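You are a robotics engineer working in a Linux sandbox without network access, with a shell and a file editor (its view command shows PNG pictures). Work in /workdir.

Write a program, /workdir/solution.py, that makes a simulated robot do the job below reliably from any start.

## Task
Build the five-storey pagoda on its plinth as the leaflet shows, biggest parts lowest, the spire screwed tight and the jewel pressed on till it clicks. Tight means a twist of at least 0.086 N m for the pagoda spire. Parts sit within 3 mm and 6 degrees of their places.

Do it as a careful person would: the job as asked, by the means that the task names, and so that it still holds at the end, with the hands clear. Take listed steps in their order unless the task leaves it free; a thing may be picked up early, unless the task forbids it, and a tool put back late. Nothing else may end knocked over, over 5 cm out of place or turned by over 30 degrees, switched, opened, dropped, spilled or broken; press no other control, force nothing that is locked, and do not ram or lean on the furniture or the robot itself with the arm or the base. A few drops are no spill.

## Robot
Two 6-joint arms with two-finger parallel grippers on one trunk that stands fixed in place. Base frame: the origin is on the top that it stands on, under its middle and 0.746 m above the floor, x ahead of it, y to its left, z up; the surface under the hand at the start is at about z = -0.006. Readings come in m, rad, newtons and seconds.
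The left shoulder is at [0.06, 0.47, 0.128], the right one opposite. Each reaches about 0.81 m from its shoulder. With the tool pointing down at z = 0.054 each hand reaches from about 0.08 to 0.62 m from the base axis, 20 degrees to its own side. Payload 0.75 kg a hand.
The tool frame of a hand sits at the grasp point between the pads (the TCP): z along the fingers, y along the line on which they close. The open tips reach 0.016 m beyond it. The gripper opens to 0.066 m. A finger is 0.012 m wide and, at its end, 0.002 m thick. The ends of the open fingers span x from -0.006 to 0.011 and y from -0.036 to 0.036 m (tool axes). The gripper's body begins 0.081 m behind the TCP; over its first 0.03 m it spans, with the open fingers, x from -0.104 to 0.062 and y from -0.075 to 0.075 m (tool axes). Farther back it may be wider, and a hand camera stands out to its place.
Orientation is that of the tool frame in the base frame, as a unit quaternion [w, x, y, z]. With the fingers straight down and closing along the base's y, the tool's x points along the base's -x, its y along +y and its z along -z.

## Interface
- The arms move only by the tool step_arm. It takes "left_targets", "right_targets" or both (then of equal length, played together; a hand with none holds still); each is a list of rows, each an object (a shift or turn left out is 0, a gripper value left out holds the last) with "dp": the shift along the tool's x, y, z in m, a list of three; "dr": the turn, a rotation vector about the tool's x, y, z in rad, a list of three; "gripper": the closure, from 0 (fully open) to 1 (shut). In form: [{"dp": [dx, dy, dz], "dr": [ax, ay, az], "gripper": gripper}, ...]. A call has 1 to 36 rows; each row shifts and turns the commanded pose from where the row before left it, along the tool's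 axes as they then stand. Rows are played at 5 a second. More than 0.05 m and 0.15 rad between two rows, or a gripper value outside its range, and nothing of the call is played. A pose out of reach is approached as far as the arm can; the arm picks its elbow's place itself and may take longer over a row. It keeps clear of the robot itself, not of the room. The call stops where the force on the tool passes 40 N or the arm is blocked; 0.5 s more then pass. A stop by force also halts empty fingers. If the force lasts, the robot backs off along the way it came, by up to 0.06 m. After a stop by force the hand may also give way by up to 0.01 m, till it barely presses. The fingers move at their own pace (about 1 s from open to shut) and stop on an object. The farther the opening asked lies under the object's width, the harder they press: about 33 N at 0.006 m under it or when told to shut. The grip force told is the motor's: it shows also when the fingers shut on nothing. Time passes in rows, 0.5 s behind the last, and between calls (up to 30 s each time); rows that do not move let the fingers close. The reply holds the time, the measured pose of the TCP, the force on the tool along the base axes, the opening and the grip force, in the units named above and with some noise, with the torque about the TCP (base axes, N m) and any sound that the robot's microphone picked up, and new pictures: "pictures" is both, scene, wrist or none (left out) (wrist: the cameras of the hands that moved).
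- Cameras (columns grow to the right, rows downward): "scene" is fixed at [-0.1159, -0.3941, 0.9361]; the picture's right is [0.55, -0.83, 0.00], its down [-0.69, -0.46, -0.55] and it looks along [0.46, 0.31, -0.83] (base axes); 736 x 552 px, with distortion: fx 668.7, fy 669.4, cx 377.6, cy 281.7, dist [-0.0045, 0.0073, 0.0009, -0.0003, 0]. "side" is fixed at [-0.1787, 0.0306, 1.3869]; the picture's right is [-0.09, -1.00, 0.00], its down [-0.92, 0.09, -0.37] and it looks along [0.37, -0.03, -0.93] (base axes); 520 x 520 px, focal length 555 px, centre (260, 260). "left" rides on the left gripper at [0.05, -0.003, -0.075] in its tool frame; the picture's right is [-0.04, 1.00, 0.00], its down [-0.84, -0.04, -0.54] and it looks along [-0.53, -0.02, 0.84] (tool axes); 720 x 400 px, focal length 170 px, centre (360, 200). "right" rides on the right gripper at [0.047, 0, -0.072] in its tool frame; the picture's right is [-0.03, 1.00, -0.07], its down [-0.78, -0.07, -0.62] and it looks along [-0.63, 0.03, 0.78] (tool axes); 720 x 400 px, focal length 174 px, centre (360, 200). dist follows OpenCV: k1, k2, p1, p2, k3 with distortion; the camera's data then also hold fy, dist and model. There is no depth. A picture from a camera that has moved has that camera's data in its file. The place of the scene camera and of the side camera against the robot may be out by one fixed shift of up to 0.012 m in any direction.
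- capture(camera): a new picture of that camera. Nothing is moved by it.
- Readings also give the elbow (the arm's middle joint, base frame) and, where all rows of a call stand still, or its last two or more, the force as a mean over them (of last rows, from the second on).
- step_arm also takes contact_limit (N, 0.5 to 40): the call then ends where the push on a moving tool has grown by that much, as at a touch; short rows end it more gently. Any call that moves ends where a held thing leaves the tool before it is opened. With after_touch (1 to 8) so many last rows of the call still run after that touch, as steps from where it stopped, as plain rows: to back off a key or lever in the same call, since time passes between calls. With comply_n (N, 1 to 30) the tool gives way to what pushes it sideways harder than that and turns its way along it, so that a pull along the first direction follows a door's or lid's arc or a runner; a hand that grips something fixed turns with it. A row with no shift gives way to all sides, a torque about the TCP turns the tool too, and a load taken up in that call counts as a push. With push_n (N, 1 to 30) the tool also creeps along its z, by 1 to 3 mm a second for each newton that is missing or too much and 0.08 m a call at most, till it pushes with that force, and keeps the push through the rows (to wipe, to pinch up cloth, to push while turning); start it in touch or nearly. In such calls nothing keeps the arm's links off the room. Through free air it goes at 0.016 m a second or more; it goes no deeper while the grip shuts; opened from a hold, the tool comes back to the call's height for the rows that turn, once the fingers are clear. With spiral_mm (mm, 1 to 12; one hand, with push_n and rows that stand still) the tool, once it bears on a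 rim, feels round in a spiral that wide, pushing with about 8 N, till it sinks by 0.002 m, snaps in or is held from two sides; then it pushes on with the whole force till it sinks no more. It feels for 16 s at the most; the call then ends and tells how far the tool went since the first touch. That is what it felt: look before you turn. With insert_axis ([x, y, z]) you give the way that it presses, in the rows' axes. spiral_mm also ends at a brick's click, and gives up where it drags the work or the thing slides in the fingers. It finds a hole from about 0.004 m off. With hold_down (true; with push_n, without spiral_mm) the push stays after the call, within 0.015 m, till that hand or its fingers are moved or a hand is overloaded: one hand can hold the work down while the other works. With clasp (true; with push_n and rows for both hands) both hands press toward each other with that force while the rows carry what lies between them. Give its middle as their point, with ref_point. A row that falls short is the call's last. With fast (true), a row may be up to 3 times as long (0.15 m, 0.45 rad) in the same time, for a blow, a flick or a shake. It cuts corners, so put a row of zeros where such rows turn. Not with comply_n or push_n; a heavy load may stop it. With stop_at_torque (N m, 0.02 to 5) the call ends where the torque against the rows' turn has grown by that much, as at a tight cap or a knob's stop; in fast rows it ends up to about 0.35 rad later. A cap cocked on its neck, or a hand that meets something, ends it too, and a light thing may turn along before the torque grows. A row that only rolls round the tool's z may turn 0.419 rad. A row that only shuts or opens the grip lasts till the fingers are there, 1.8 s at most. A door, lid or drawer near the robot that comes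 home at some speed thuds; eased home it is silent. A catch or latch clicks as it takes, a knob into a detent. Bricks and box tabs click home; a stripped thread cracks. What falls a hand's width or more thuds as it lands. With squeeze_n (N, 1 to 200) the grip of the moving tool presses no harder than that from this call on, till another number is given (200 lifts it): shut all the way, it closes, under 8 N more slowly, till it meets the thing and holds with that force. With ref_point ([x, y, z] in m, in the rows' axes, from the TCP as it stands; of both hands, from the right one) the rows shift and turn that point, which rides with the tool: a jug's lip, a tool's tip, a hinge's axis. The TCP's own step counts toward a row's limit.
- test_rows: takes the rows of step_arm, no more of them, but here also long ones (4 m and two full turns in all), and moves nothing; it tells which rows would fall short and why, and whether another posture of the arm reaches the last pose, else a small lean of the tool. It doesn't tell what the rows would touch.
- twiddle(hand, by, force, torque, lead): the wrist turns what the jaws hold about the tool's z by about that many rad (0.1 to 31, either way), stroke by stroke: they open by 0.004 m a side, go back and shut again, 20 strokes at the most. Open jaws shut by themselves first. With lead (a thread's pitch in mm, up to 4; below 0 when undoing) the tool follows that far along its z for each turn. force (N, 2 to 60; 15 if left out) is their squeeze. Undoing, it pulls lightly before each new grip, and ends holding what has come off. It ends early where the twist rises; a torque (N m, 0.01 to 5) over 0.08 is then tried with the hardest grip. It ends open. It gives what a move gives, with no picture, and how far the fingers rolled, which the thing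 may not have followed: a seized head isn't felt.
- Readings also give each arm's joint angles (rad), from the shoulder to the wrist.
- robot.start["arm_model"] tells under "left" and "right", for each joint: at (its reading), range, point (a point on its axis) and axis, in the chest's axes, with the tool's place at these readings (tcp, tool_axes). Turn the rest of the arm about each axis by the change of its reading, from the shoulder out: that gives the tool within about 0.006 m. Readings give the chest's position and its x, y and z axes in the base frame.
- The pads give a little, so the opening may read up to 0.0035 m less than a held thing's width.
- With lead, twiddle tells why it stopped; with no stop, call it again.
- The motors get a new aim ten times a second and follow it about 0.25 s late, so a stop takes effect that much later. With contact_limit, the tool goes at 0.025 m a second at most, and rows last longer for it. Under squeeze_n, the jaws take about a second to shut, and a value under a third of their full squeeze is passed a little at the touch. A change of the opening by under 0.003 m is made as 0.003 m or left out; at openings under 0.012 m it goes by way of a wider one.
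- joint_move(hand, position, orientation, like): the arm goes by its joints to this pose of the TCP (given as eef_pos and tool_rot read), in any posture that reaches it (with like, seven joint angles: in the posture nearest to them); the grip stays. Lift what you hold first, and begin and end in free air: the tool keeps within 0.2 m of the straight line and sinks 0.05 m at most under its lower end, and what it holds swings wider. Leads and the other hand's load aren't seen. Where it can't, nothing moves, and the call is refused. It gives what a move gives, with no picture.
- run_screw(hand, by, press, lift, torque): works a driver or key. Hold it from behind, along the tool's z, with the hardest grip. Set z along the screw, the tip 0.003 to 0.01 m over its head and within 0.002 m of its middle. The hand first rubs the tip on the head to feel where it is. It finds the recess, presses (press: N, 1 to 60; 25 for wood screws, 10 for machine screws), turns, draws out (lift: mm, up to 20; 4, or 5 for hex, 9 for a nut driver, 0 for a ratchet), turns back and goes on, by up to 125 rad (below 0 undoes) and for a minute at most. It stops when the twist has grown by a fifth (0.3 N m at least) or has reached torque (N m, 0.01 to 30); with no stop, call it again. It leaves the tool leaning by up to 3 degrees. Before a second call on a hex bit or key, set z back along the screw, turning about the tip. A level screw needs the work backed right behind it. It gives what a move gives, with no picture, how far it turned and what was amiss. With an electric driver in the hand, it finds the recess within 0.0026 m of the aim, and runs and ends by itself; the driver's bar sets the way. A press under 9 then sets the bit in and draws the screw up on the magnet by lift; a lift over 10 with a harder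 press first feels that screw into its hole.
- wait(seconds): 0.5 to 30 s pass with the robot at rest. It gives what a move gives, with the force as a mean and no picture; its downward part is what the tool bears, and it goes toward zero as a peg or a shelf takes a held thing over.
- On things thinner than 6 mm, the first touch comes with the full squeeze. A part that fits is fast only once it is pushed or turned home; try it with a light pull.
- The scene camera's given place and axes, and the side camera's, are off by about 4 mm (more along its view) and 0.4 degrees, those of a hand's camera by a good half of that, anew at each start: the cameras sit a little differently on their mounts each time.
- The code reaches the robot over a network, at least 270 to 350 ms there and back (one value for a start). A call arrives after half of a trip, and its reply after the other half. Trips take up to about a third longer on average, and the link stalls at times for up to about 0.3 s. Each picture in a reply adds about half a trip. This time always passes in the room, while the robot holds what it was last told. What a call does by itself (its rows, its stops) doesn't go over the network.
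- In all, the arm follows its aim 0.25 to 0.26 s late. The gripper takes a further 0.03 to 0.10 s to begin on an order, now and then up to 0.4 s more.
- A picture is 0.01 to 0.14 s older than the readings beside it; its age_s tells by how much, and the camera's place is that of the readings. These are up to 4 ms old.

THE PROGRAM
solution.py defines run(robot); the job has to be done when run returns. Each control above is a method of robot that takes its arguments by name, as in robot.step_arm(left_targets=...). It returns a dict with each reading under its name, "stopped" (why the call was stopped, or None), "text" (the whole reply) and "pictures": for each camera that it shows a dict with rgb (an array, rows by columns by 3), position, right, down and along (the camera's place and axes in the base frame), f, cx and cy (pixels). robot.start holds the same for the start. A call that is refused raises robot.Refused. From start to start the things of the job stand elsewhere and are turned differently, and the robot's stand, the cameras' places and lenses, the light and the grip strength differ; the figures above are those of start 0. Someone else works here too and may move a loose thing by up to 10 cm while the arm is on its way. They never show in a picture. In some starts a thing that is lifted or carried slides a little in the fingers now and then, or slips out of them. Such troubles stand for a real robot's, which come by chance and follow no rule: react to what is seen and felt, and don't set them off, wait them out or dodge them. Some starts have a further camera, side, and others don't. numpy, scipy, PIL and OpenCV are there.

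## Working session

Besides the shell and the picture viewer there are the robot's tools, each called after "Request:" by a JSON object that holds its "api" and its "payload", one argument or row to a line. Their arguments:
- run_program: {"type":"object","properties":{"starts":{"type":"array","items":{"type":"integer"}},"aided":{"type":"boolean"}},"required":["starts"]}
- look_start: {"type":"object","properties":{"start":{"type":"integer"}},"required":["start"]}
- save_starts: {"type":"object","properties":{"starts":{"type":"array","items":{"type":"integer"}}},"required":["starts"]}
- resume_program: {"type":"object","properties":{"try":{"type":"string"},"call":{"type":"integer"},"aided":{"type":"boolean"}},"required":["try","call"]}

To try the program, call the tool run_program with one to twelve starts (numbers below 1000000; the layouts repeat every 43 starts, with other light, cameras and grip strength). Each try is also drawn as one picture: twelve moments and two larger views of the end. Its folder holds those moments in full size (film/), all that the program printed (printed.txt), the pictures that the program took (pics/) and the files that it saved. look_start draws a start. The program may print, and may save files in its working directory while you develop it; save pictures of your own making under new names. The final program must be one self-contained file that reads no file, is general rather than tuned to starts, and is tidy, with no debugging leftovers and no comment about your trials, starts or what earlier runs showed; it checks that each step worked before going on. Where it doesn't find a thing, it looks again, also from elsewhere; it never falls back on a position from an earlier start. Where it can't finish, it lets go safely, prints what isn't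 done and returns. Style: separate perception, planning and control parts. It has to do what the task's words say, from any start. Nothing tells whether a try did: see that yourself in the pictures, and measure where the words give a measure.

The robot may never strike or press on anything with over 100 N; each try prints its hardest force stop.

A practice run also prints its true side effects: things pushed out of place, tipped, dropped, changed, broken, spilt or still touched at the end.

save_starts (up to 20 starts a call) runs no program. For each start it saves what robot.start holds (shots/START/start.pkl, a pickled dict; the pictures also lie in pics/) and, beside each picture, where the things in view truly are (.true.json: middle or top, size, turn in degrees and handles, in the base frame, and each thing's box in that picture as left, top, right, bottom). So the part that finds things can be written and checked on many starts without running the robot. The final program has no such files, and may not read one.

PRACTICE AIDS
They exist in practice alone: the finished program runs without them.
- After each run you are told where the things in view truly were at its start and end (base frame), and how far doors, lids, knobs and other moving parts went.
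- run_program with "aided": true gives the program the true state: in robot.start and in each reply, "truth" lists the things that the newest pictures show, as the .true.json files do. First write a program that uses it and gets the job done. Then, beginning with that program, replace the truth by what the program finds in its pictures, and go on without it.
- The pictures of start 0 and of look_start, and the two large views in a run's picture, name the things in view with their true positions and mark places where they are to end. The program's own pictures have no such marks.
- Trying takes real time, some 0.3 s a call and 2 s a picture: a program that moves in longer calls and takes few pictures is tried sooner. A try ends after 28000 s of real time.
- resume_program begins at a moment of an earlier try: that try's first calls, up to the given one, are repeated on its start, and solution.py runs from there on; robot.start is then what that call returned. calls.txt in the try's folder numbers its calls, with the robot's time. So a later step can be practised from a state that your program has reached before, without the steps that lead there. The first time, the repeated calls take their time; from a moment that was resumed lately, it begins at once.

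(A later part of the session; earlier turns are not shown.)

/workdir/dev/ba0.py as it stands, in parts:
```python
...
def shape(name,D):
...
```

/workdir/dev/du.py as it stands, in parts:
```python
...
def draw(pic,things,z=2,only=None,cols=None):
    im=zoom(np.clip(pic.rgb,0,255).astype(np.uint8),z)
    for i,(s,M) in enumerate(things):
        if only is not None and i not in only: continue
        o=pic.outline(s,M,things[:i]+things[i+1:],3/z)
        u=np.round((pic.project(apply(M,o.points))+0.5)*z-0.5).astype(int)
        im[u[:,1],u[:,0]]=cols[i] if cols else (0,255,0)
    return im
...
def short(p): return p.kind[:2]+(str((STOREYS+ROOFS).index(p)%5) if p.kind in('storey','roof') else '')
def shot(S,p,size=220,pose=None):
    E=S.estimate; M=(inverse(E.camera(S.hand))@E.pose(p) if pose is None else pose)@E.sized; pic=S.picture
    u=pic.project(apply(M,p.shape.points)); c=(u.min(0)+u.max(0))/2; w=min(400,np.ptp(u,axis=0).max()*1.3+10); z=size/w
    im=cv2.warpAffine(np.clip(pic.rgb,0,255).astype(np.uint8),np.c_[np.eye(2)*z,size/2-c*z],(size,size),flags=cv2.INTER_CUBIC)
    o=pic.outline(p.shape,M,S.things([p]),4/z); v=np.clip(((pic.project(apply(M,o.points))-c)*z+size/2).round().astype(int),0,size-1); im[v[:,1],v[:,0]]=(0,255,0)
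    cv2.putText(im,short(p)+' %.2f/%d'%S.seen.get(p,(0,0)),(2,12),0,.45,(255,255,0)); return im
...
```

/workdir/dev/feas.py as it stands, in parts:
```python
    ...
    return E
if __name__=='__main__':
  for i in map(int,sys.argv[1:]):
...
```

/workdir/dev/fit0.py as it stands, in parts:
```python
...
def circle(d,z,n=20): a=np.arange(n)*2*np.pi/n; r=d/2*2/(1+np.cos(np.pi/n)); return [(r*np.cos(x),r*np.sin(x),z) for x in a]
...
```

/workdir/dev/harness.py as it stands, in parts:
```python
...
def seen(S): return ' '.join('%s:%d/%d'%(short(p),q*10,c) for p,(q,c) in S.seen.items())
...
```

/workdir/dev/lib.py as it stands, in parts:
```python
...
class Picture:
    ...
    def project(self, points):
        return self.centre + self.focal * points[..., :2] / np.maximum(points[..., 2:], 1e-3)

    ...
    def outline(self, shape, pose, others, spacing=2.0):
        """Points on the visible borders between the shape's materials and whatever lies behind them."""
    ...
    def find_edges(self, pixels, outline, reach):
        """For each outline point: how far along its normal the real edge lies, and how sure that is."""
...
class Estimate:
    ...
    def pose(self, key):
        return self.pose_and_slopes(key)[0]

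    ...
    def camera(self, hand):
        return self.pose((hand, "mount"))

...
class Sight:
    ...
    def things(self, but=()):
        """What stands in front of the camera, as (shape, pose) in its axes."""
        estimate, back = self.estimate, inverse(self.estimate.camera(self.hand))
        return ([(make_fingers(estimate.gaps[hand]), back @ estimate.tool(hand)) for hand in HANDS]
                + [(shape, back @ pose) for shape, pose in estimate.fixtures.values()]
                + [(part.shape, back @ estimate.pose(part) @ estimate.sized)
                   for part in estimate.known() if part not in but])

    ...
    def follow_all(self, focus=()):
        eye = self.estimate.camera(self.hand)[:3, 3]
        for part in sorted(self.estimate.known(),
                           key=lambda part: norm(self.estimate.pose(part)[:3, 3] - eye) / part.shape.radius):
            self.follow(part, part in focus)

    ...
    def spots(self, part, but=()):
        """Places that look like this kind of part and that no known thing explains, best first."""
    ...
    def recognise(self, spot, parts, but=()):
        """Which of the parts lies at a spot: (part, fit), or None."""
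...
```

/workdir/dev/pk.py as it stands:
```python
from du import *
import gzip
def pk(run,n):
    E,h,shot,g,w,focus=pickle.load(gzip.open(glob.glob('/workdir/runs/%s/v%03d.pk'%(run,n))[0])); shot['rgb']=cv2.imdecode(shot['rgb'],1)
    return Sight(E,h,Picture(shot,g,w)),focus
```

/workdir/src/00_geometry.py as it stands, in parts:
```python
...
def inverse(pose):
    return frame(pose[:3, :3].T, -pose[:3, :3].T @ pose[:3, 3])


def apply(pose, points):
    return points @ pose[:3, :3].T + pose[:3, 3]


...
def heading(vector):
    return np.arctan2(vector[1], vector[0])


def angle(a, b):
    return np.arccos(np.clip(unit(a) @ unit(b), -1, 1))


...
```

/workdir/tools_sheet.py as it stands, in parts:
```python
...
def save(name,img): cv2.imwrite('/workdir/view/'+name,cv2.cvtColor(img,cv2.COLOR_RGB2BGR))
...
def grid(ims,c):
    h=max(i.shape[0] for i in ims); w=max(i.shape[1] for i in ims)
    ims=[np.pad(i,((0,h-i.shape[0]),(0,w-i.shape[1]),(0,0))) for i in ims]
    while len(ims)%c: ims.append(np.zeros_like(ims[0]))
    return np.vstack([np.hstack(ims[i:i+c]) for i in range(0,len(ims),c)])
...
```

Request:
{"api": "run_program", "payload": {
  "starts": [2,3,7],
  "aided": true
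}}

```text
start 2: the program ran to its end; ended at 333 s after 116 calls; force stops 0; side effects: none; picture: runs/032_start2/film.png
truly, at the start (base frame, m): pagoda plinth middle [0.194, 0.084, 0.005], turned 147.0 degrees; biggest pagoda storey middle [0.123, -0.126, 0.026], turned 92.0 degrees; biggest pagoda roof middle [0.401, 0.386, 0.007], turned -78.0 degrees; big pagoda storey middle [0.309, -0.217, 0.022], turned 112.0 degrees; big pagoda roof middle [0.249, 0.271, 0.007], turned 163.0 degrees; medium pagoda storey middle [0.121, -0.055, 0.022], turned -107.0 degrees; medium pagoda roof middle [0.366, 0.218, 0.007], turned -16.0 degrees; small pagoda storey middle [0.237, -0.186, 0.022], turned 82.0 degrees; small pagoda roof middle [0.266, -0.106, 0.007], turned 67.0 degrees; smallest pagoda storey middle [0.143, -0.217, 0.023], turned 105.0 degrees; smallest pagoda roof middle [0.269, 0.414, 0.007], turned -170.0 degrees; pagoda spire middle [0.129, -0.283, 0.007], turned -10.0 degrees; spire jewel middle [0.057, -0.265, 0.005], turned -31.0 degrees; pagoda leaflet middle [0.519, 0.002, 0.123], turned -99.0 degrees; storey board middle [0.197, -0.165, -0.002], turned -105.0 degrees; roof board middle [0.321, 0.328, -0.006], turned -100.0 degrees
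truly, at the end (base frame, m): pagoda plinth middle [0.194, 0.084, 0.005], turned 147.0 degrees; biggest pagoda storey middle [0.194, 0.084, 0.039], turned 57.0 degrees; biggest pagoda roof middle [0.194, 0.084, 0.049], turned -123.0 degrees; big pagoda storey middle [0.309, -0.217, 0.022], turned 112.0 degrees; big pagoda roof middle [0.249, 0.271, 0.007], turned 163.0 degrees; medium pagoda storey middle [0.121, -0.055, 0.022], turned -107.0 degrees; medium pagoda roof middle [0.366, 0.218, 0.007], turned -16.0 degrees; small pagoda storey middle [0.237, -0.186, 0.022], turned 82.0 degrees; small pagoda roof middle [0.266, -0.106, 0.007], turned 67.0 degrees; smallest pagoda storey middle [0.143, -0.217, 0.023], turned 105.0 degrees; smallest pagoda roof middle [0.269, 0.414, 0.007], turned -170.0 degrees; pagoda spire middle [0.129, -0.313, -0.001], turned 98.0 degrees; spire jewel middle [0.056, -0.266, 0.004], turned -123.0 degrees; storey board middle [0.197, -0.165, -0.002], turned -105.0 degrees; roof board middle [0.321, 0.328, -0.006], turned -100.0 degrees; pagoda leaflet middle [0.519, 0.002, 0.123], turned -99.0 degrees
116 calls 4 min cpu 20 s 240 MB

start 3: the program ran to its end; ended at 365 s after 127 calls; force stops 0; side effects: none; picture: runs/032_start3/film.png
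truly, at the start (base frame, m): pagoda plinth middle [0.239, 0.046, 0.014], turned 8.0 degrees; biggest pagoda storey middle [0.35, -0.27, 0.035], turned -166.0 degrees; biggest pagoda roof middle [0.457, 0.355, 0.016], turned -79.0 degrees; big pagoda storey middle [0.425, -0.353, 0.031], turned 46.0 degrees; big pagoda roof middle [0.278, 0.202, 0.016], turned 85.0 degrees; medium pagoda storey middle [0.18, -0.103, 0.027], turned 87.0 degrees; medium pagoda roof middle [0.413, 0.191, 0.016], turned -8.0 degrees; small pagoda storey middle [0.243, -0.312, 0.031], turned -39.0 degrees; small pagoda roof middle [0.269, 0.362, 0.016], turned 47.0 degrees; smallest pagoda storey middle [0.296, -0.153, 0.033], turned 112.0 degrees; smallest pagoda roof middle [0.4, -0.169, 0.016], turned -105.0 degrees; pagoda spire middle [0.369, -0.377, 0.015], turned -172.0 degrees; spire jewel middle [0.153, -0.322, 0.006], turned 86.0 degrees; storey board middle [0.325, -0.238, 0.007], turned -92.0 degrees; pagoda leaflet middle [0.598, -0.005, 0.132], turned -92.0 degrees; roof board middle [0.354, 0.273, 0.003], turned -97.0 degrees
truly, at the end (base frame, m): pagoda plinth middle [0.239, 0.046, 0.014], turned 8.0 degrees; biggest pagoda storey middle [0.239, 0.046, 0.048], turned -82.0 degrees; biggest pagoda roof middle [0.239, 0.046, 0.058], turned -172.0 degrees; big pagoda storey middle [0.425, -0.353, 0.031], turned 46.0 degrees; big pagoda roof middle [0.278, 0.202, 0.016], turned 85.0 degrees; medium pagoda storey middle [0.18, -0.103, 0.027], turned 87.0 degrees; medium pagoda roof middle [0.413, 0.19, 0.016], turned -8.0 degrees; small pagoda storey middle [0.273, -0.266, 0.031], turned -39.0 degrees; small pagoda roof middle [0.269, 0.362, 0.016], turned 47.0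 degrees; smallest pagoda storey middle [0.296, -0.153, 0.033], turned 112.0 degrees; smallest pagoda roof middle [0.4, -0.169, 0.016], turned -105.0 degrees; pagoda spire middle [0.369, -0.377, 0.015], turned -172.0 degrees; spire jewel middle [0.153, -0.322, 0.006], turned 86.0 degrees; roof board middle [0.354, 0.273, 0.003], turned -97.0 degrees; storey board middle [0.325, -0.238, 0.007], turned -92.0 degrees; pagoda leaflet middle [0.598, -0.005, 0.132], turned -92.0 degrees
127 calls 4 min cpu 28 s 242 MB

start 7: the program ran to its end; ended at 338 s after 112 calls; force stops 0; side effects: none; picture: runs/032_start7/film.png
truly, at the start (base frame, m): pagoda plinth middle [0.232, 0.068, 0.014], turned -5.0 degrees; biggest pagoda storey middle [0.208, -0.198, 0.035], turned -24.0 degrees; biggest pagoda roof middle [0.286, 0.22, 0.016], turned 72.0 degrees; big pagoda storey middle [0.208, -0.043, 0.031], turned -136.0 degrees; big pagoda roof middle [0.445, 0.315, 0.016], turned -80.0 degrees; medium pagoda storey middle [0.359, -0.322, 0.031], turned -161.0 degrees; medium pagoda roof middle [0.415, 0.168, 0.016], turned 80.0 degrees; small pagoda storey middle [0.287, -0.154, 0.031], turned -29.0 degrees; small pagoda roof middle [0.295, 0.371, 0.016], turned -125.0 degrees; smallest pagoda storey middle [0.164, -0.268, 0.032], turned 154.0 degrees; smallest pagoda roof middle [0.372, -0.136, 0.016], turned 178.0 degrees; pagoda spire middle [0.37, -0.248, 0.015], turned -64.0 degrees; spire jewel middle [0.182, -0.301, 0.013], turned 88.0 degrees; roof board middle [0.38, 0.273, 0.003], turned -108.0 degrees; pagoda leaflet middle [0.593, 0.011, 0.132], turned -100.0 degrees; storey board middle [0.289, -0.196, 0.007], turned -104.0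 degrees
truly, at the end (base frame, m): pagoda plinth middle [0.232, 0.068, 0.014], turned -5.0 degrees; biggest pagoda storey middle [0.232, 0.067, 0.048], turned -5.0 degrees; biggest pagoda roof middle [0.233, 0.067, 0.058], turned -5.0 degrees; big pagoda storey middle [0.208, -0.043, 0.031], turned -136.0 degrees; big pagoda roof middle [0.445, 0.315, 0.016], turned -80.0 degrees; medium pagoda storey middle [0.359, -0.322, 0.031], turned -161.0 degrees; medium pagoda roof middle [0.415, 0.168, 0.016], turned 80.0 degrees; small pagoda storey middle [0.287, -0.154, 0.031], turned -29.0 degrees; small pagoda roof middle [0.295, 0.371, 0.016], turned -125.0 degrees; smallest pagoda storey middle [0.164, -0.268, 0.032], turned 154.0 degrees; smallest pagoda roof middle [0.372, -0.136, 0.016], turned 178.0 degrees; pagoda spire middle [0.373, -0.247, 0.015], turned 15.0 degrees; spire jewel middle [0.184, -0.302, 0.013], turned -4.0 degrees; roof board middle [0.38, 0.273, 0.003], turned -108.0 degrees; storey board middle [0.289, -0.196, 0.007], turned -104.0 degrees; pagoda leaflet middle [0.593, 0.011, 0.132], turned -100.0 degrees
112 calls 4 min cpu 22 s 241 MB
```

```bash
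cd /workdir && cut -c1-330 runs/032_start3/say.txt; grep -h "scale\|leaflet" runs/032_start[27]/say.txt | cut -c1-600; tail -5 runs/032_start3/trace.txt | cut -c1-200
```

```text
0 STEP find the parts 0 t None
5 look l  |
5 search pl[-1.  -0.9  0.8] 0/0 | not
7 look l pl:9/1 |
7 search pl[-3.5 -0.3 -1.4] 0/0 | not
9 look l pl:9/3 |
9 search pl[-6.6 -0.2  1.5] 0/0 | not
11 look l pl:9/3 |
11 search pl[-5.4 -1.5  1.6] 0/0 | not
13 look l  |
13 search ro1[-5.1 -0.3  1.8] 1/0 ro3[-3.9 -1.4 -0.3] 2/0 | not st0 st1 st2 st3 st4 ro0 ro2 ro4
13 search | not sp
15 look l ro1:9/0 pl:9/3 ro3:9/0 |
15 search ro0[-5.1 -2.6 -0.6] 1/0 ro2[-6.1 -1.5  0.2] 1/0 | not st0 st1 st2 st3 st4 ro4
15 search | not sp
17 look l ro0:9/1 ro1:9/2 ro2:10/0 pl:7/8 |
17 search | not st0 st1 st2 st3 st4 ro4
17 search | not sp
19 look l ro0:9/1 ro2:9/2 |
19 search | not st0 st1 st2 st3 st4 ro4
19 search | not sp
22 look r pl:9/3 ro1:9/3 ro2:10/0 |
22 search pl[-7.8  1.2  0. ] 0/0 | not
24 look r pl:9/2 ro1:9/2 ro2:8/0 ro3:8/0 |
24 search pl[-5.7  0.6  0.1] 0/0 | not
26 look r pl:9/4 ro1:9/2 ro2:8/1 |
26 search pl[-5.3  0.8 -0.2] 0/0 | not
28 look r pl:9/10 ro1:9/4 ro2:9/2 |
28 search pl[-5.4  0.5 -0.2] 0/0 | not
30 look r  |
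30 search st0[ 0.2  0.5 -6. ] 1/0 st4[ 0.5  4.3 -8.8] 1/0 | not st1 st2 st3 ro4
30 search | not sp
32 look r pl:9/5 st0:8/0 st4:6/3 |
32 search st3[186.  -37.1  -8.6] 5/0 ro4[-4.7  0.6 -0.1] 1/0 | not st1 st2
32 search sp[-4.1 -0.9 -2. ] 87/94 | not
34 look r ro4:9/0 pl:9/2 st0:10/3 sp:7/2 st4:7/6 |
34 search st2[ 238.2 -248.6    5.6] 9/11 | not st1
36 look r ro4:9/1 |
36 search | not st1
38 look r pl:10/1 ro4:9/0 st0:8/1 sp:7/1 st4:6/0 |
38 search | not st1
40 look r pl:9/5 ro1:10/0 |  UNSEEN
40 search | not st1
42 look r st0:7/0 ro4:9/0 sp:8/1 |  UNSEEN
42 search | not st1
44 look r ro4:9/0 st0:6/0 sp:7/0 st4:6/0 |
44 search | not st1
46 look r ro4:9/0 st0:7/0 sp:7/3 st4:6/0 |
46 search | not st1
48 look r pl:9/3 ro4:9/1 st0:8/2 st4:8/2 |
48 search | not st1
50 look r pl:9/0 ro4:9/0 st4:9/2 |
50 search st1[-253.   249.9  -10.9] 9/0 | not
52 look r pl:9/0 ro4:9/0 st0:8/0 sp:8/0 st4:6/0 |
54 look r pl:8/7 ro1:8/2 |  UNSEEN
54 search | not je
56 look r  |  UNSEEN
56 search | not je
58 look r  |  UNSEEN
58 search | not je
60 look r ro4:9/0 st0:6/0 sp:7/0 |
62 look r pl:8/5 st4:8/3 |  UNSEEN
62 search je[-1.7 -2.4  2.7] 88/90 | not
65 look r ro4:9/0 st0:6/1 st4:8/3 sp:7/2 je:10/7 | je[-3.   0.4 -1.6] 92/90
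65 search je[-3.   0.4 -1.6] 92/90 | not
65 scale 1.017 {'left': array([1.18, 1.2 , 1.19]), 'right': array([1.25, 1.17, 1.16])} {'left': np.float64(0.5731854438781738), 'right': np.float64(0.45528578758239746)} pl[-4.2  0.6  0.3] 0/0; st0[-2.8  0.5 -1.6] 0/0; ro0[-3.9 -0.2 -0.9] 0/0; st1[-252.8  249.9  -10.6] 9/0; ro1[-3.5 -0.6 -0.8] 0/0; st2[ 238.6 -248.9    6.7] 8/11
65 leaflet [ 0.59 -0.   -0.  ] -92.0 {'name': 'pagoda leaflet', 'centre': [0.598, -0.005, 0.132], 'size': [0.42, 0.193, 0.265], 'yaw': -92.0, 'tilt': 0, 'foot_top_z': [-0.001, 0.265]}
65 STEP put the biggest storey on 0 t 233.2
65 pick (np.float64(0.7), 'right', 0, False)
68 look r st0:8/0 ro4:10/0 sp:9/0 st2:8/4 st4:7/0 | st0[-2.9  0.4 -1.5] 0/0
69 settle [ 0.4 -0.4  0.4 -2.1 -8.8 -0.5] b -0.3
70 look r st0:8/1 ro4:9/0 sp:9/0 st2:7/5 st4:7/1 | st0[-2.9  0.4 -1.5] 0/0
72 settle [ 0.2  0.1 -0.   0.7  0.9  2.2] b -1.8
75 look r st0:7/13 ro4:9/0 sp:9/0 st2:6/1 st4:7/0 | st0[-3.2 -0.  -1.7] 1/1
75 held [-0.4  0.7 -0.5 -9.  -7.9  1.4] gap -1.0
78 look r pl:9/5 st0:7/5 ro1:7/0 ro2:9/3 ro3:7/0 | st0[-4.  -0.2 -1.3] 1/2 pl[-4.1  0.4  0.3] 0/0
82 settle [0.2 0.6 1.1 3.6 0.4 0.4] b -2.8
83 look r pl:10/4 st0:7/1 ro1:7/3 ro2:9/0 ro3:6/0 | st0[-3.2  0.4 -0.8] 0/0
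83 settle [ 0.  -0.  -1.2  0.9  2.7  0.4] b -3.3
88 lower [ 0.2 -0.4 -5.1 -3.3  4.   2.6] b -2.1
90 lower [  0.2  -0.3  -0.2 -12.5   6.7   2.7] b 3.5
93 look r pl:9/2 ro1:9/4 st0:9/0 ro2:9/2 ro3:6/0 | st0[-3.6  0.1 -0.9] 1/0
93 STEP put the biggest roof on 0 t 292.1
93 pick (np.float64(0.5), 'left', 0, False)
97 look l ro0:9/2 ro2:9/2 | ro0[-4.3 -0.1 -0.8] 0/0
99 settle [-0.7  0.1  0.4 -1.1  4.8 -1.5] b 0.2
100 look l ro0:9/0 | ro0[-4.3 -0.1 -0.8] 0/0
106 settle [ 0.9 -0.6  0.3 -1.2 -7.1 -0.6] b 0.1
109 look l ro0:9/5 ro2:9/1 | ro0[-4.2 -0.4 -1. ] 1/1
109 held [-0.5  0.5 -0.6  1.8 -9.2  1.3] gap -0.8
112 look l ro0:9/0 pl:10/0 st0:9/3 ro4:9/1 st4:8/2 | ro0[-3.5 -1.2 -2. ] 1/1 st0[-3.5 -0.7 -0.8] 0/0
114 settle [ 0.5 -0.8  0.5 -4.2 -0.   3.2] b -1.7
115 look l ro0:9/0 ro4:8/0 st4:8/0 | ro0[-3.8 -1.  -1.5] 0/0
116 settle [ 0.1  0.2 -1.2  2.6  2.6  4.7] b -0.9
120 lower [  0.2  -0.1 -21.7  11.5   6.    4.6] b -1.3
124 lower [-0.5  1.2  0.5 28.3 12.8  2.7] b 10.0
127 look l ro0:9/1 st0:10/1 ro4:9/0 st1:7/7 st4:9/0 | ro0[-4.  -1.3 -1.8] 0/0
127 STEP put the big storey on 0 t 365.1
60 scale 1.015 {'left': array([1.02, 1.1 , 1.04]), 'right': array([1.18, 1.22, 1.31])} {'left': np.float64(0.21352529525756836), 'right': np.float64(0.23605775833129883)} pl[-5.9  1.4  1.6] 0/0; st0[-4.3  1.   1.7] 0/0; ro0[-8.   1.2  1.5] 0/0; st1[-3.3  1.6  2.6] 0/0; ro1[-6.8  1.   0.2] 0/0; st2[-4.6  0.3  1.7] 1/0; ro2[-6.4  2.1  2.2] 1/0; st3[-3.8  1.1  2.5] 1/0; ro3[-4.3  1.5  2.7] 1/0; st4[-3.6  1.2  2.5] 1/0; ro4[-9.   0.2  4. ] 0/0; sp[-2.5  0.6  0.7] 95/95; je[-2.7  0.7  0.7] 90/90;
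60 leaflet [ 0.51  0.   -0.01] -100.0 {'name': 'pagoda leaflet', 'centre': [0.519, 0.002, 0.123], 'size': [0.42, 0.193, 0.265], 'yaw': -99.0, 'tilt': 0, 'foot_top_z': [-0.01, 0.256]}
57 scale 1.017 {'left': array([1.22, 1.19, 1.22]), 'right': array([1.13, 1.07, 1.14])} {'left': np.float64(0.3698101043701172), 'right': np.float64(0.3395087718963623)} pl[-0.3  0.6 -3. ] 0/0; st0[ 1.   1.2 -4.8] 1/0; ro0[-1.2  1.4 -3.2] 1/0; st1[ 0.2  0.9 -4.1] 0/0; ro1[-2.4  1.5 -3.6] 0/0; st2[ 1.9  1.8 -5.9] 0/0; ro2[-0.8  1.7 -3.9] 0/0; st3[ 1.2  1.1 -4.9] 0/0; ro3[-1.8  1.2 -2.8] 1/0; st4[ 1.2  0.8 -4.1] 1/0; ro4[ 0.6  2.1 -5. ] 0/0; sp[ 1.   1.8 -5.3] 95/95; je[ 1.7  0.3 -4.1] 92/90;
57 leaflet [ 0.59  0.   -0.  ] -100.0 {'name': 'pagoda leaflet', 'centre': [0.593, 0.011, 0.132], 'size': [0.42, 0.193, 0.265], 'yaw': -100.0, 'tilt': 0, 'foot_top_z': [-0.001, 0.264]}
125 [0.0+2.0] 361.1 step l 1 {} [0.2367, 0.0379, 0.0777] [-1.1, 1.4, -0.6] [-0.04, -0.03, -0.02] 0.0659 0.1 {}
126 [0.0+1.5] 364.0 step l 10 {} [0.2361, 0.04, 0.1265] [0.4, -0.4, -2.8] [-0.09, -0.11, 0.03] 0.0659 0.2 {}
127 [0.0+1.1] 365.1 step l 1 {'pictures': 'wrist'} [0.2361, 0.04, 0.1268] [0.3, -0.4, -1.6] [-0.06, -0.06, 0.01] 0.0659 0.0 {}
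  look l ro0:9/1 st0:10/1 ro4:9/0 st1:7/7 st4:9/0 | ro0[-4.  -1.3 -1.8] 0/0
  STEP put the big storey on 0 t 365.1
```

```bash
cd /workdir/dev && cat > show.py <<'EOF'
from pk import *
run=sys.argv[1]; ims=[]
for n in map(int,sys.argv[2:]):
    S,f=pk(run,n); S.follow_all(f); im=draw(S.picture,S.things(),1); cv2.putText(im,str(n),(4,14),0,.5,(255,255,0)); ims.append(im)
save('s.png',grid(ims,2))
EOF
python3 show.py 032_start3 30 32 34 36
```

```text
(no output)
```

View /workdir/view/s.png

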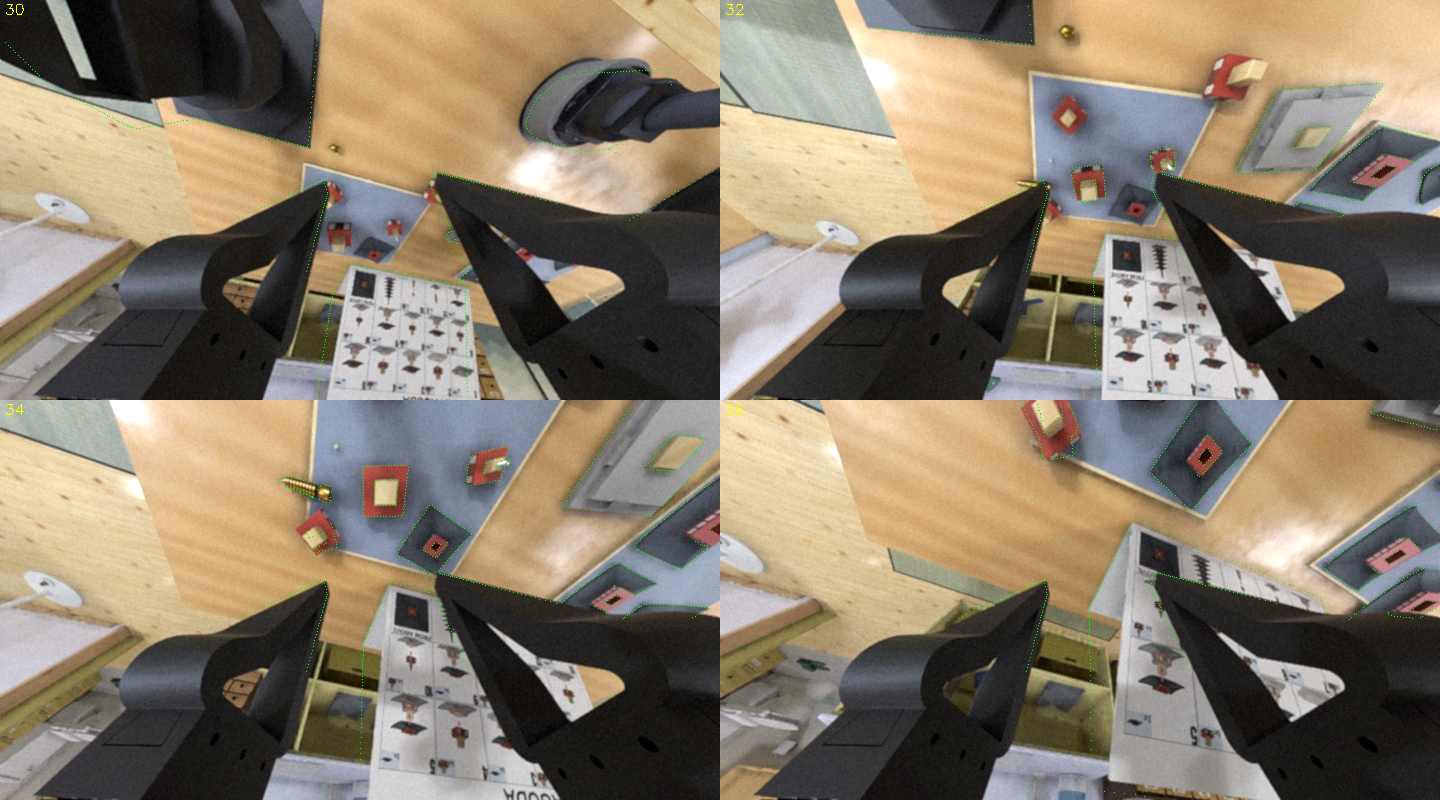

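```bash
cd /workdir/dev && cat > dbg.py <<'EOF'
from pk import *
run,n=sys.argv[1],int(sys.argv[2]); names=sys.argv[3].split(',')
S,f=pk(run,n); S.follow_all(f); E=S.estimate; parts=[p for p in PARTS if short(p) in names]
print(E.camera(S.hand)[:3,3],E.table,S.picture.table_warmth)
of=S.picture.fit; ims=[]
def fit(shape,start,doubt,others=(),scale=1,rounds=9):
    r=of(shape,start,doubt,others,scale,rounds); p=[p for p in PARTS if p.shape is shape][0]
    if r:
        W=E.camera(S.hand)@r.pose; print('   ',short(p),'q %.2f n %d'%(r.quality,r.count),W[:3,3]*1000,'tilt %.0f head %.0f'%(angle(W[:3,2],Z)/DEG,heading(W[:3,2])/DEG))
        im=shot(S,p,150,r.pose); cv2.putText(im,'%.2f'%r.quality,(2,146),0,.45,(0,255,255)); ims.append(im)
    return r
S.picture.fit=fit
for sp in S.spots(parts[0],parts)[:int(sys.argv[4]) if len(sys.argv)>4 else 9]:
    print(sp*1000); r=S.recognise(sp,parts,parts); print('  ->',r and short(r[0]))
if ims: save('s.png',grid(ims[:40],8))
EOF
python3 dbg.py 032_start3 32 st1,st2,st3
```

```text
[ 0.21 -0.29  0.29] -0.0008006710531011862 0.45528578758239746
[ 180.   -118.     23.76]
    st1 q 0.41 n 283 [175.42 -96.8   -4.91] tilt 4 head -157
    st1 q 0.36 n 284 [173.8  -97.37  -4.36] tilt 1 head -130
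    st2 q 0.63 n 256 [ 178.06 -101.85    0.22] tilt 7 head 177
    st2 q 0.45 n 253 [ 176.12 -100.03    1.2 ] tilt 5 head -134
    st3 q 0.35 n 228 [ 177.29 -104.93    7.01] tilt 5 head -119
    st3 q 0.33 n 217 [ 175.66 -101.7     2.24] tilt 5 head -143
  -> None
[ 396.   -168.     23.76]
    st3 q 0.21 n 94 [ 410.24 -154.94    3.03] tilt 1 head -75
    st3 q 0.14 n 111 [ 414.25 -161.5     2.65] tilt 3 head -86
  -> None
[ 414.   -336.     23.76]
    st1 q 0.35 n 74 [ 429.13 -352.47    1.06] tilt 3 head 95
    st1 q 0.58 n 68 [ 426.64 -354.16    0.18] tilt 2 head 150
    st2 q 0.69 n 61 [ 425.78 -349.6     0.91] tilt 1 head -108
    st2 q 0.55 n 67 [ 428.58 -350.44   -0.08] tilt 1 head 145
    st3 q 0.66 n 66 [ 426.39 -347.55    1.58] tilt 2 head -172
    st3 q 0.75 n 64 [ 428.28 -347.29    0.78] tilt 4 head -140
  -> st3
[ 236.   -308.     23.76]
    st1 q 0.40 n 190 [ 249.37 -310.73    1.17] tilt 10 head 166
    st1 q 0.36 n 208 [ 241.36 -320.38    0.56] tilt 10 head 119
    st2 q 0.62 n 177 [ 242.35 -312.4   -11.67] tilt 2 head 157
    st2 q 0.57 n 174 [ 242.58 -312.55  -10.71] tilt 3 head 151
    st3 q 0.99 n 160 [ 239.93 -311.22    3.46] tilt 2 head 151
    st3 q 0.99 n 160 [ 239.94 -311.19    3.5 ] tilt 2 head 153
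  -> st3
```

View /workdir/view/s.png

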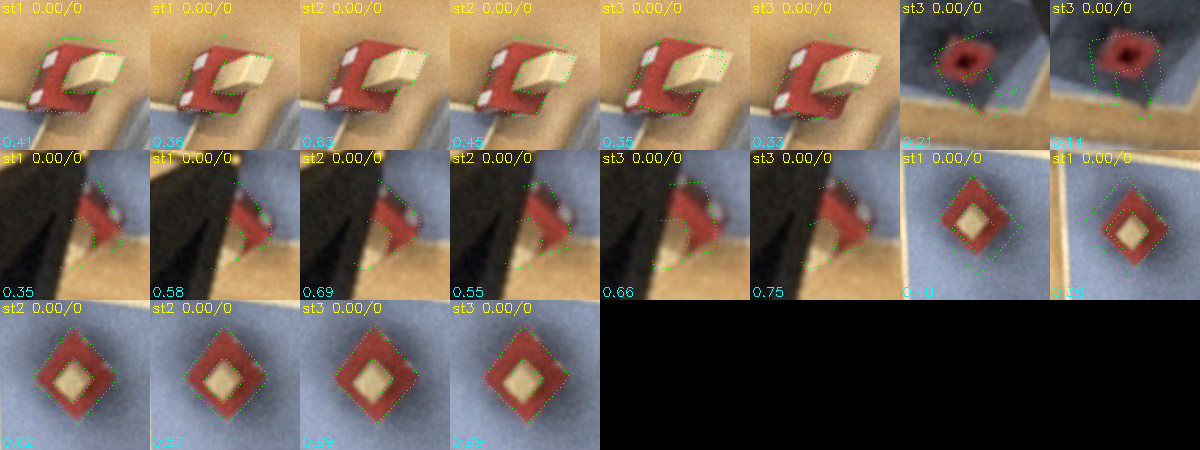

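```bash
cd /workdir/dev && cat > qv.py <<'EOF'
from pk import *
def qshot(S,p,size=330):
    E=S.estimate; M=inverse(E.camera(S.hand))@E.pose(p)@E.sized; pic=S.picture
    u=pic.project(apply(M,p.shape.points)); c=(u.min(0)+u.max(0))/2; w=min(400,np.ptp(u,axis=0).max()*1.3+10); z=size/w
    im=cv2.warpAffine(np.clip(pic.rgb,0,255).astype(np.uint8),np.c_[np.eye(2)*z,size/2-c*z],(size,size),flags=cv2.INTER_CUBIC)
    o=pic.outline(p.shape,M,S.things([p]),6/z)
    if len(o.points):
        px=pic.project(apply(M,o.points)); off,sure=pic.find_edges(px,o,2)
        for v,a,b in zip(((px-c)*z+size/2).round().astype(int),off,sure): cv2.circle(im,tuple(map(int,v)),1,(0,0,255) if b<=.15 else (255,0,255) if abs(a)>1 else (0,255,0),-1)
    cv2.putText(im,short(p)+' %.2f/%d'%S.seen.get(p,(0,0)),(2,12),0,.45,(255,255,0)); return im
if __name__=='__main__':
    ims=[]
    for a in sys.argv[1:]:
        if 'start' in a: run=a; continue
        n,names=a.split(':'); S,f=pk(run,int(n)); S.follow_all(f)
        for p in PARTS:
            if short(p) in names.split(',') and p in S.estimate.values: ims.append(qshot(S,p)); cv2.putText(ims[-1],run[9:]+':'+n,(2,324),0,.45,(255,255,0))
    save('s.png',grid(ims,4))
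EOF
python3 qv.py 032_start3 44:st0,st4 52:st0 68:st0,st4 75:st0 83:st0,ro3
```

```text
(no output)
```

View /workdir/view/s.png

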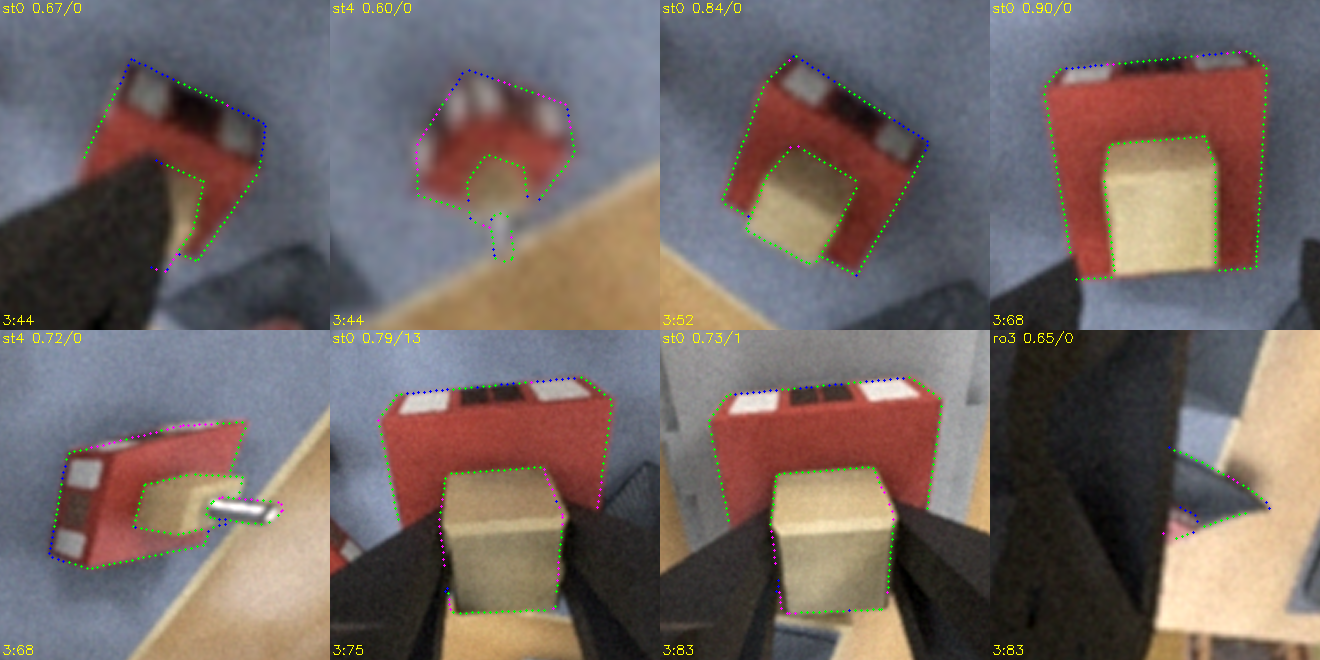

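```bash
cd /workdir && grep -A12 "^116 " runs/032_start3/trace.txt | cut -c1-170; grep -h "lower\|held" runs/032_start[27]/say.txt
```

```text
116 [0.2+1.3] 348.3 step l 2 {} [0.2365, 0.0383, 0.109] [1.6, -3.7, 0.4] [0.06, 0.0, -0.01] 0.052 24.3 {}
  settle [ 0.1  0.2 -1.2  2.6  2.6  4.7] b -0.9
117 [0.0+1.1] 349.6 step l 2 {} [0.2365, 0.0387, 0.1069] [1.8, -4.5, -0.8] [0.07, 0.02, 0.03] 0.052 24.4 {}
118 [0.0+1.0] 350.9 step l 2 {} [0.2367, 0.0385, 0.1047] [0.4, -3.9, -0.8] [0.1, 0.03, -0.03] 0.052 24.7 {}
119 [0.0+1.2] 352.2 step l 2 {} [0.2364, 0.0389, 0.1024] [2.3, -3.3, -0.1] [0.08, -0.01, 0.02] 0.052 25.5 {}
120 [0.0+1.3] 353.5 step l 2 {} [0.2363, 0.0388, 0.0996] [0.7, -2.6, 0.0] [0.11, 0.02, 0.04] 0.052 24.9 {}
  lower [  0.2  -0.1 -21.7  11.5   6.    4.6] b -1.3
121 [0.0+1.3] 354.8 step l 2 {} [0.2361, 0.0389, 0.0933] [0.7, -1.9, 1.2] [0.08, 0.0, 0.01] 0.052 24.6 {}
122 [0.0+1.3] 356.2 step l 2 {} [0.2361, 0.0389, 0.0886] [-0.1, 0.3, 1.0] [0.09, 0.03, -0.01] 0.052 25.1 {}
123 [0.0+1.0] 357.5 step l 2 {} [0.2363, 0.0386, 0.0826] [-0.6, 1.8, 0.2] [0.09, 0.0, 0.03] 0.052 24.5 {}
124 [0.0+1.4] 358.8 step l 2 {} [0.2367, 0.0378, 0.0776] [0.5, -0.8, 11.3] [0.21, 0.27, -0.03] 0.052 24.6 {}
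  lower [-0.5  1.2  0.5 28.3 12.8  2.7] b 10.0
125 [0.0+2.0] 361.1 step l 1 {} [0.2367, 0.0379, 0.0777] [-1.1, 1.4, -0.6] [-0.04, -0.03, -0.02] 0.0659 0.1 {}
71 held [ -0.4  -0.8  -1.6   9.8 -14.1  -4.8] gap -1.2
82 lower [ -0.1  -0.5  -5.4 -10.4   6.4  -3.9] b -0.9
84 lower [ -0.3  -0.9  -0.5 -23.5   9.9  -4.5] b 6.6
97 held [-0.3  0.1  1.   2.4 -3.1  0.1] gap -0.9
108 lower [  0.9   0.4 -22.4  11.7   7.8   1.8] b -1.3
113 lower [ 0.4  0.5 -0.2 21.6  7.6  4.8] b 9.2
67 held [-0.2  0.6 -0.4 -3.6  0.8  4.3] gap -1.1
80 lower [-0.   0.3 -5.8 -9.6  6.8  3.6] b -0.9
82 lower [ -0.2  -0.7  -0.5 -22.7  10.6   4.4] b 6.0
96 held [  0.5   0.6   2.4   0.3 -14.8   1.7] gap -0.6
104 lower [  0.1   0.3 -23.8  10.1   3.5   1. ] b -1.1
109 lower [-0.6  1.4  0.2 20.4  7.6  0.9] b 6.5
```

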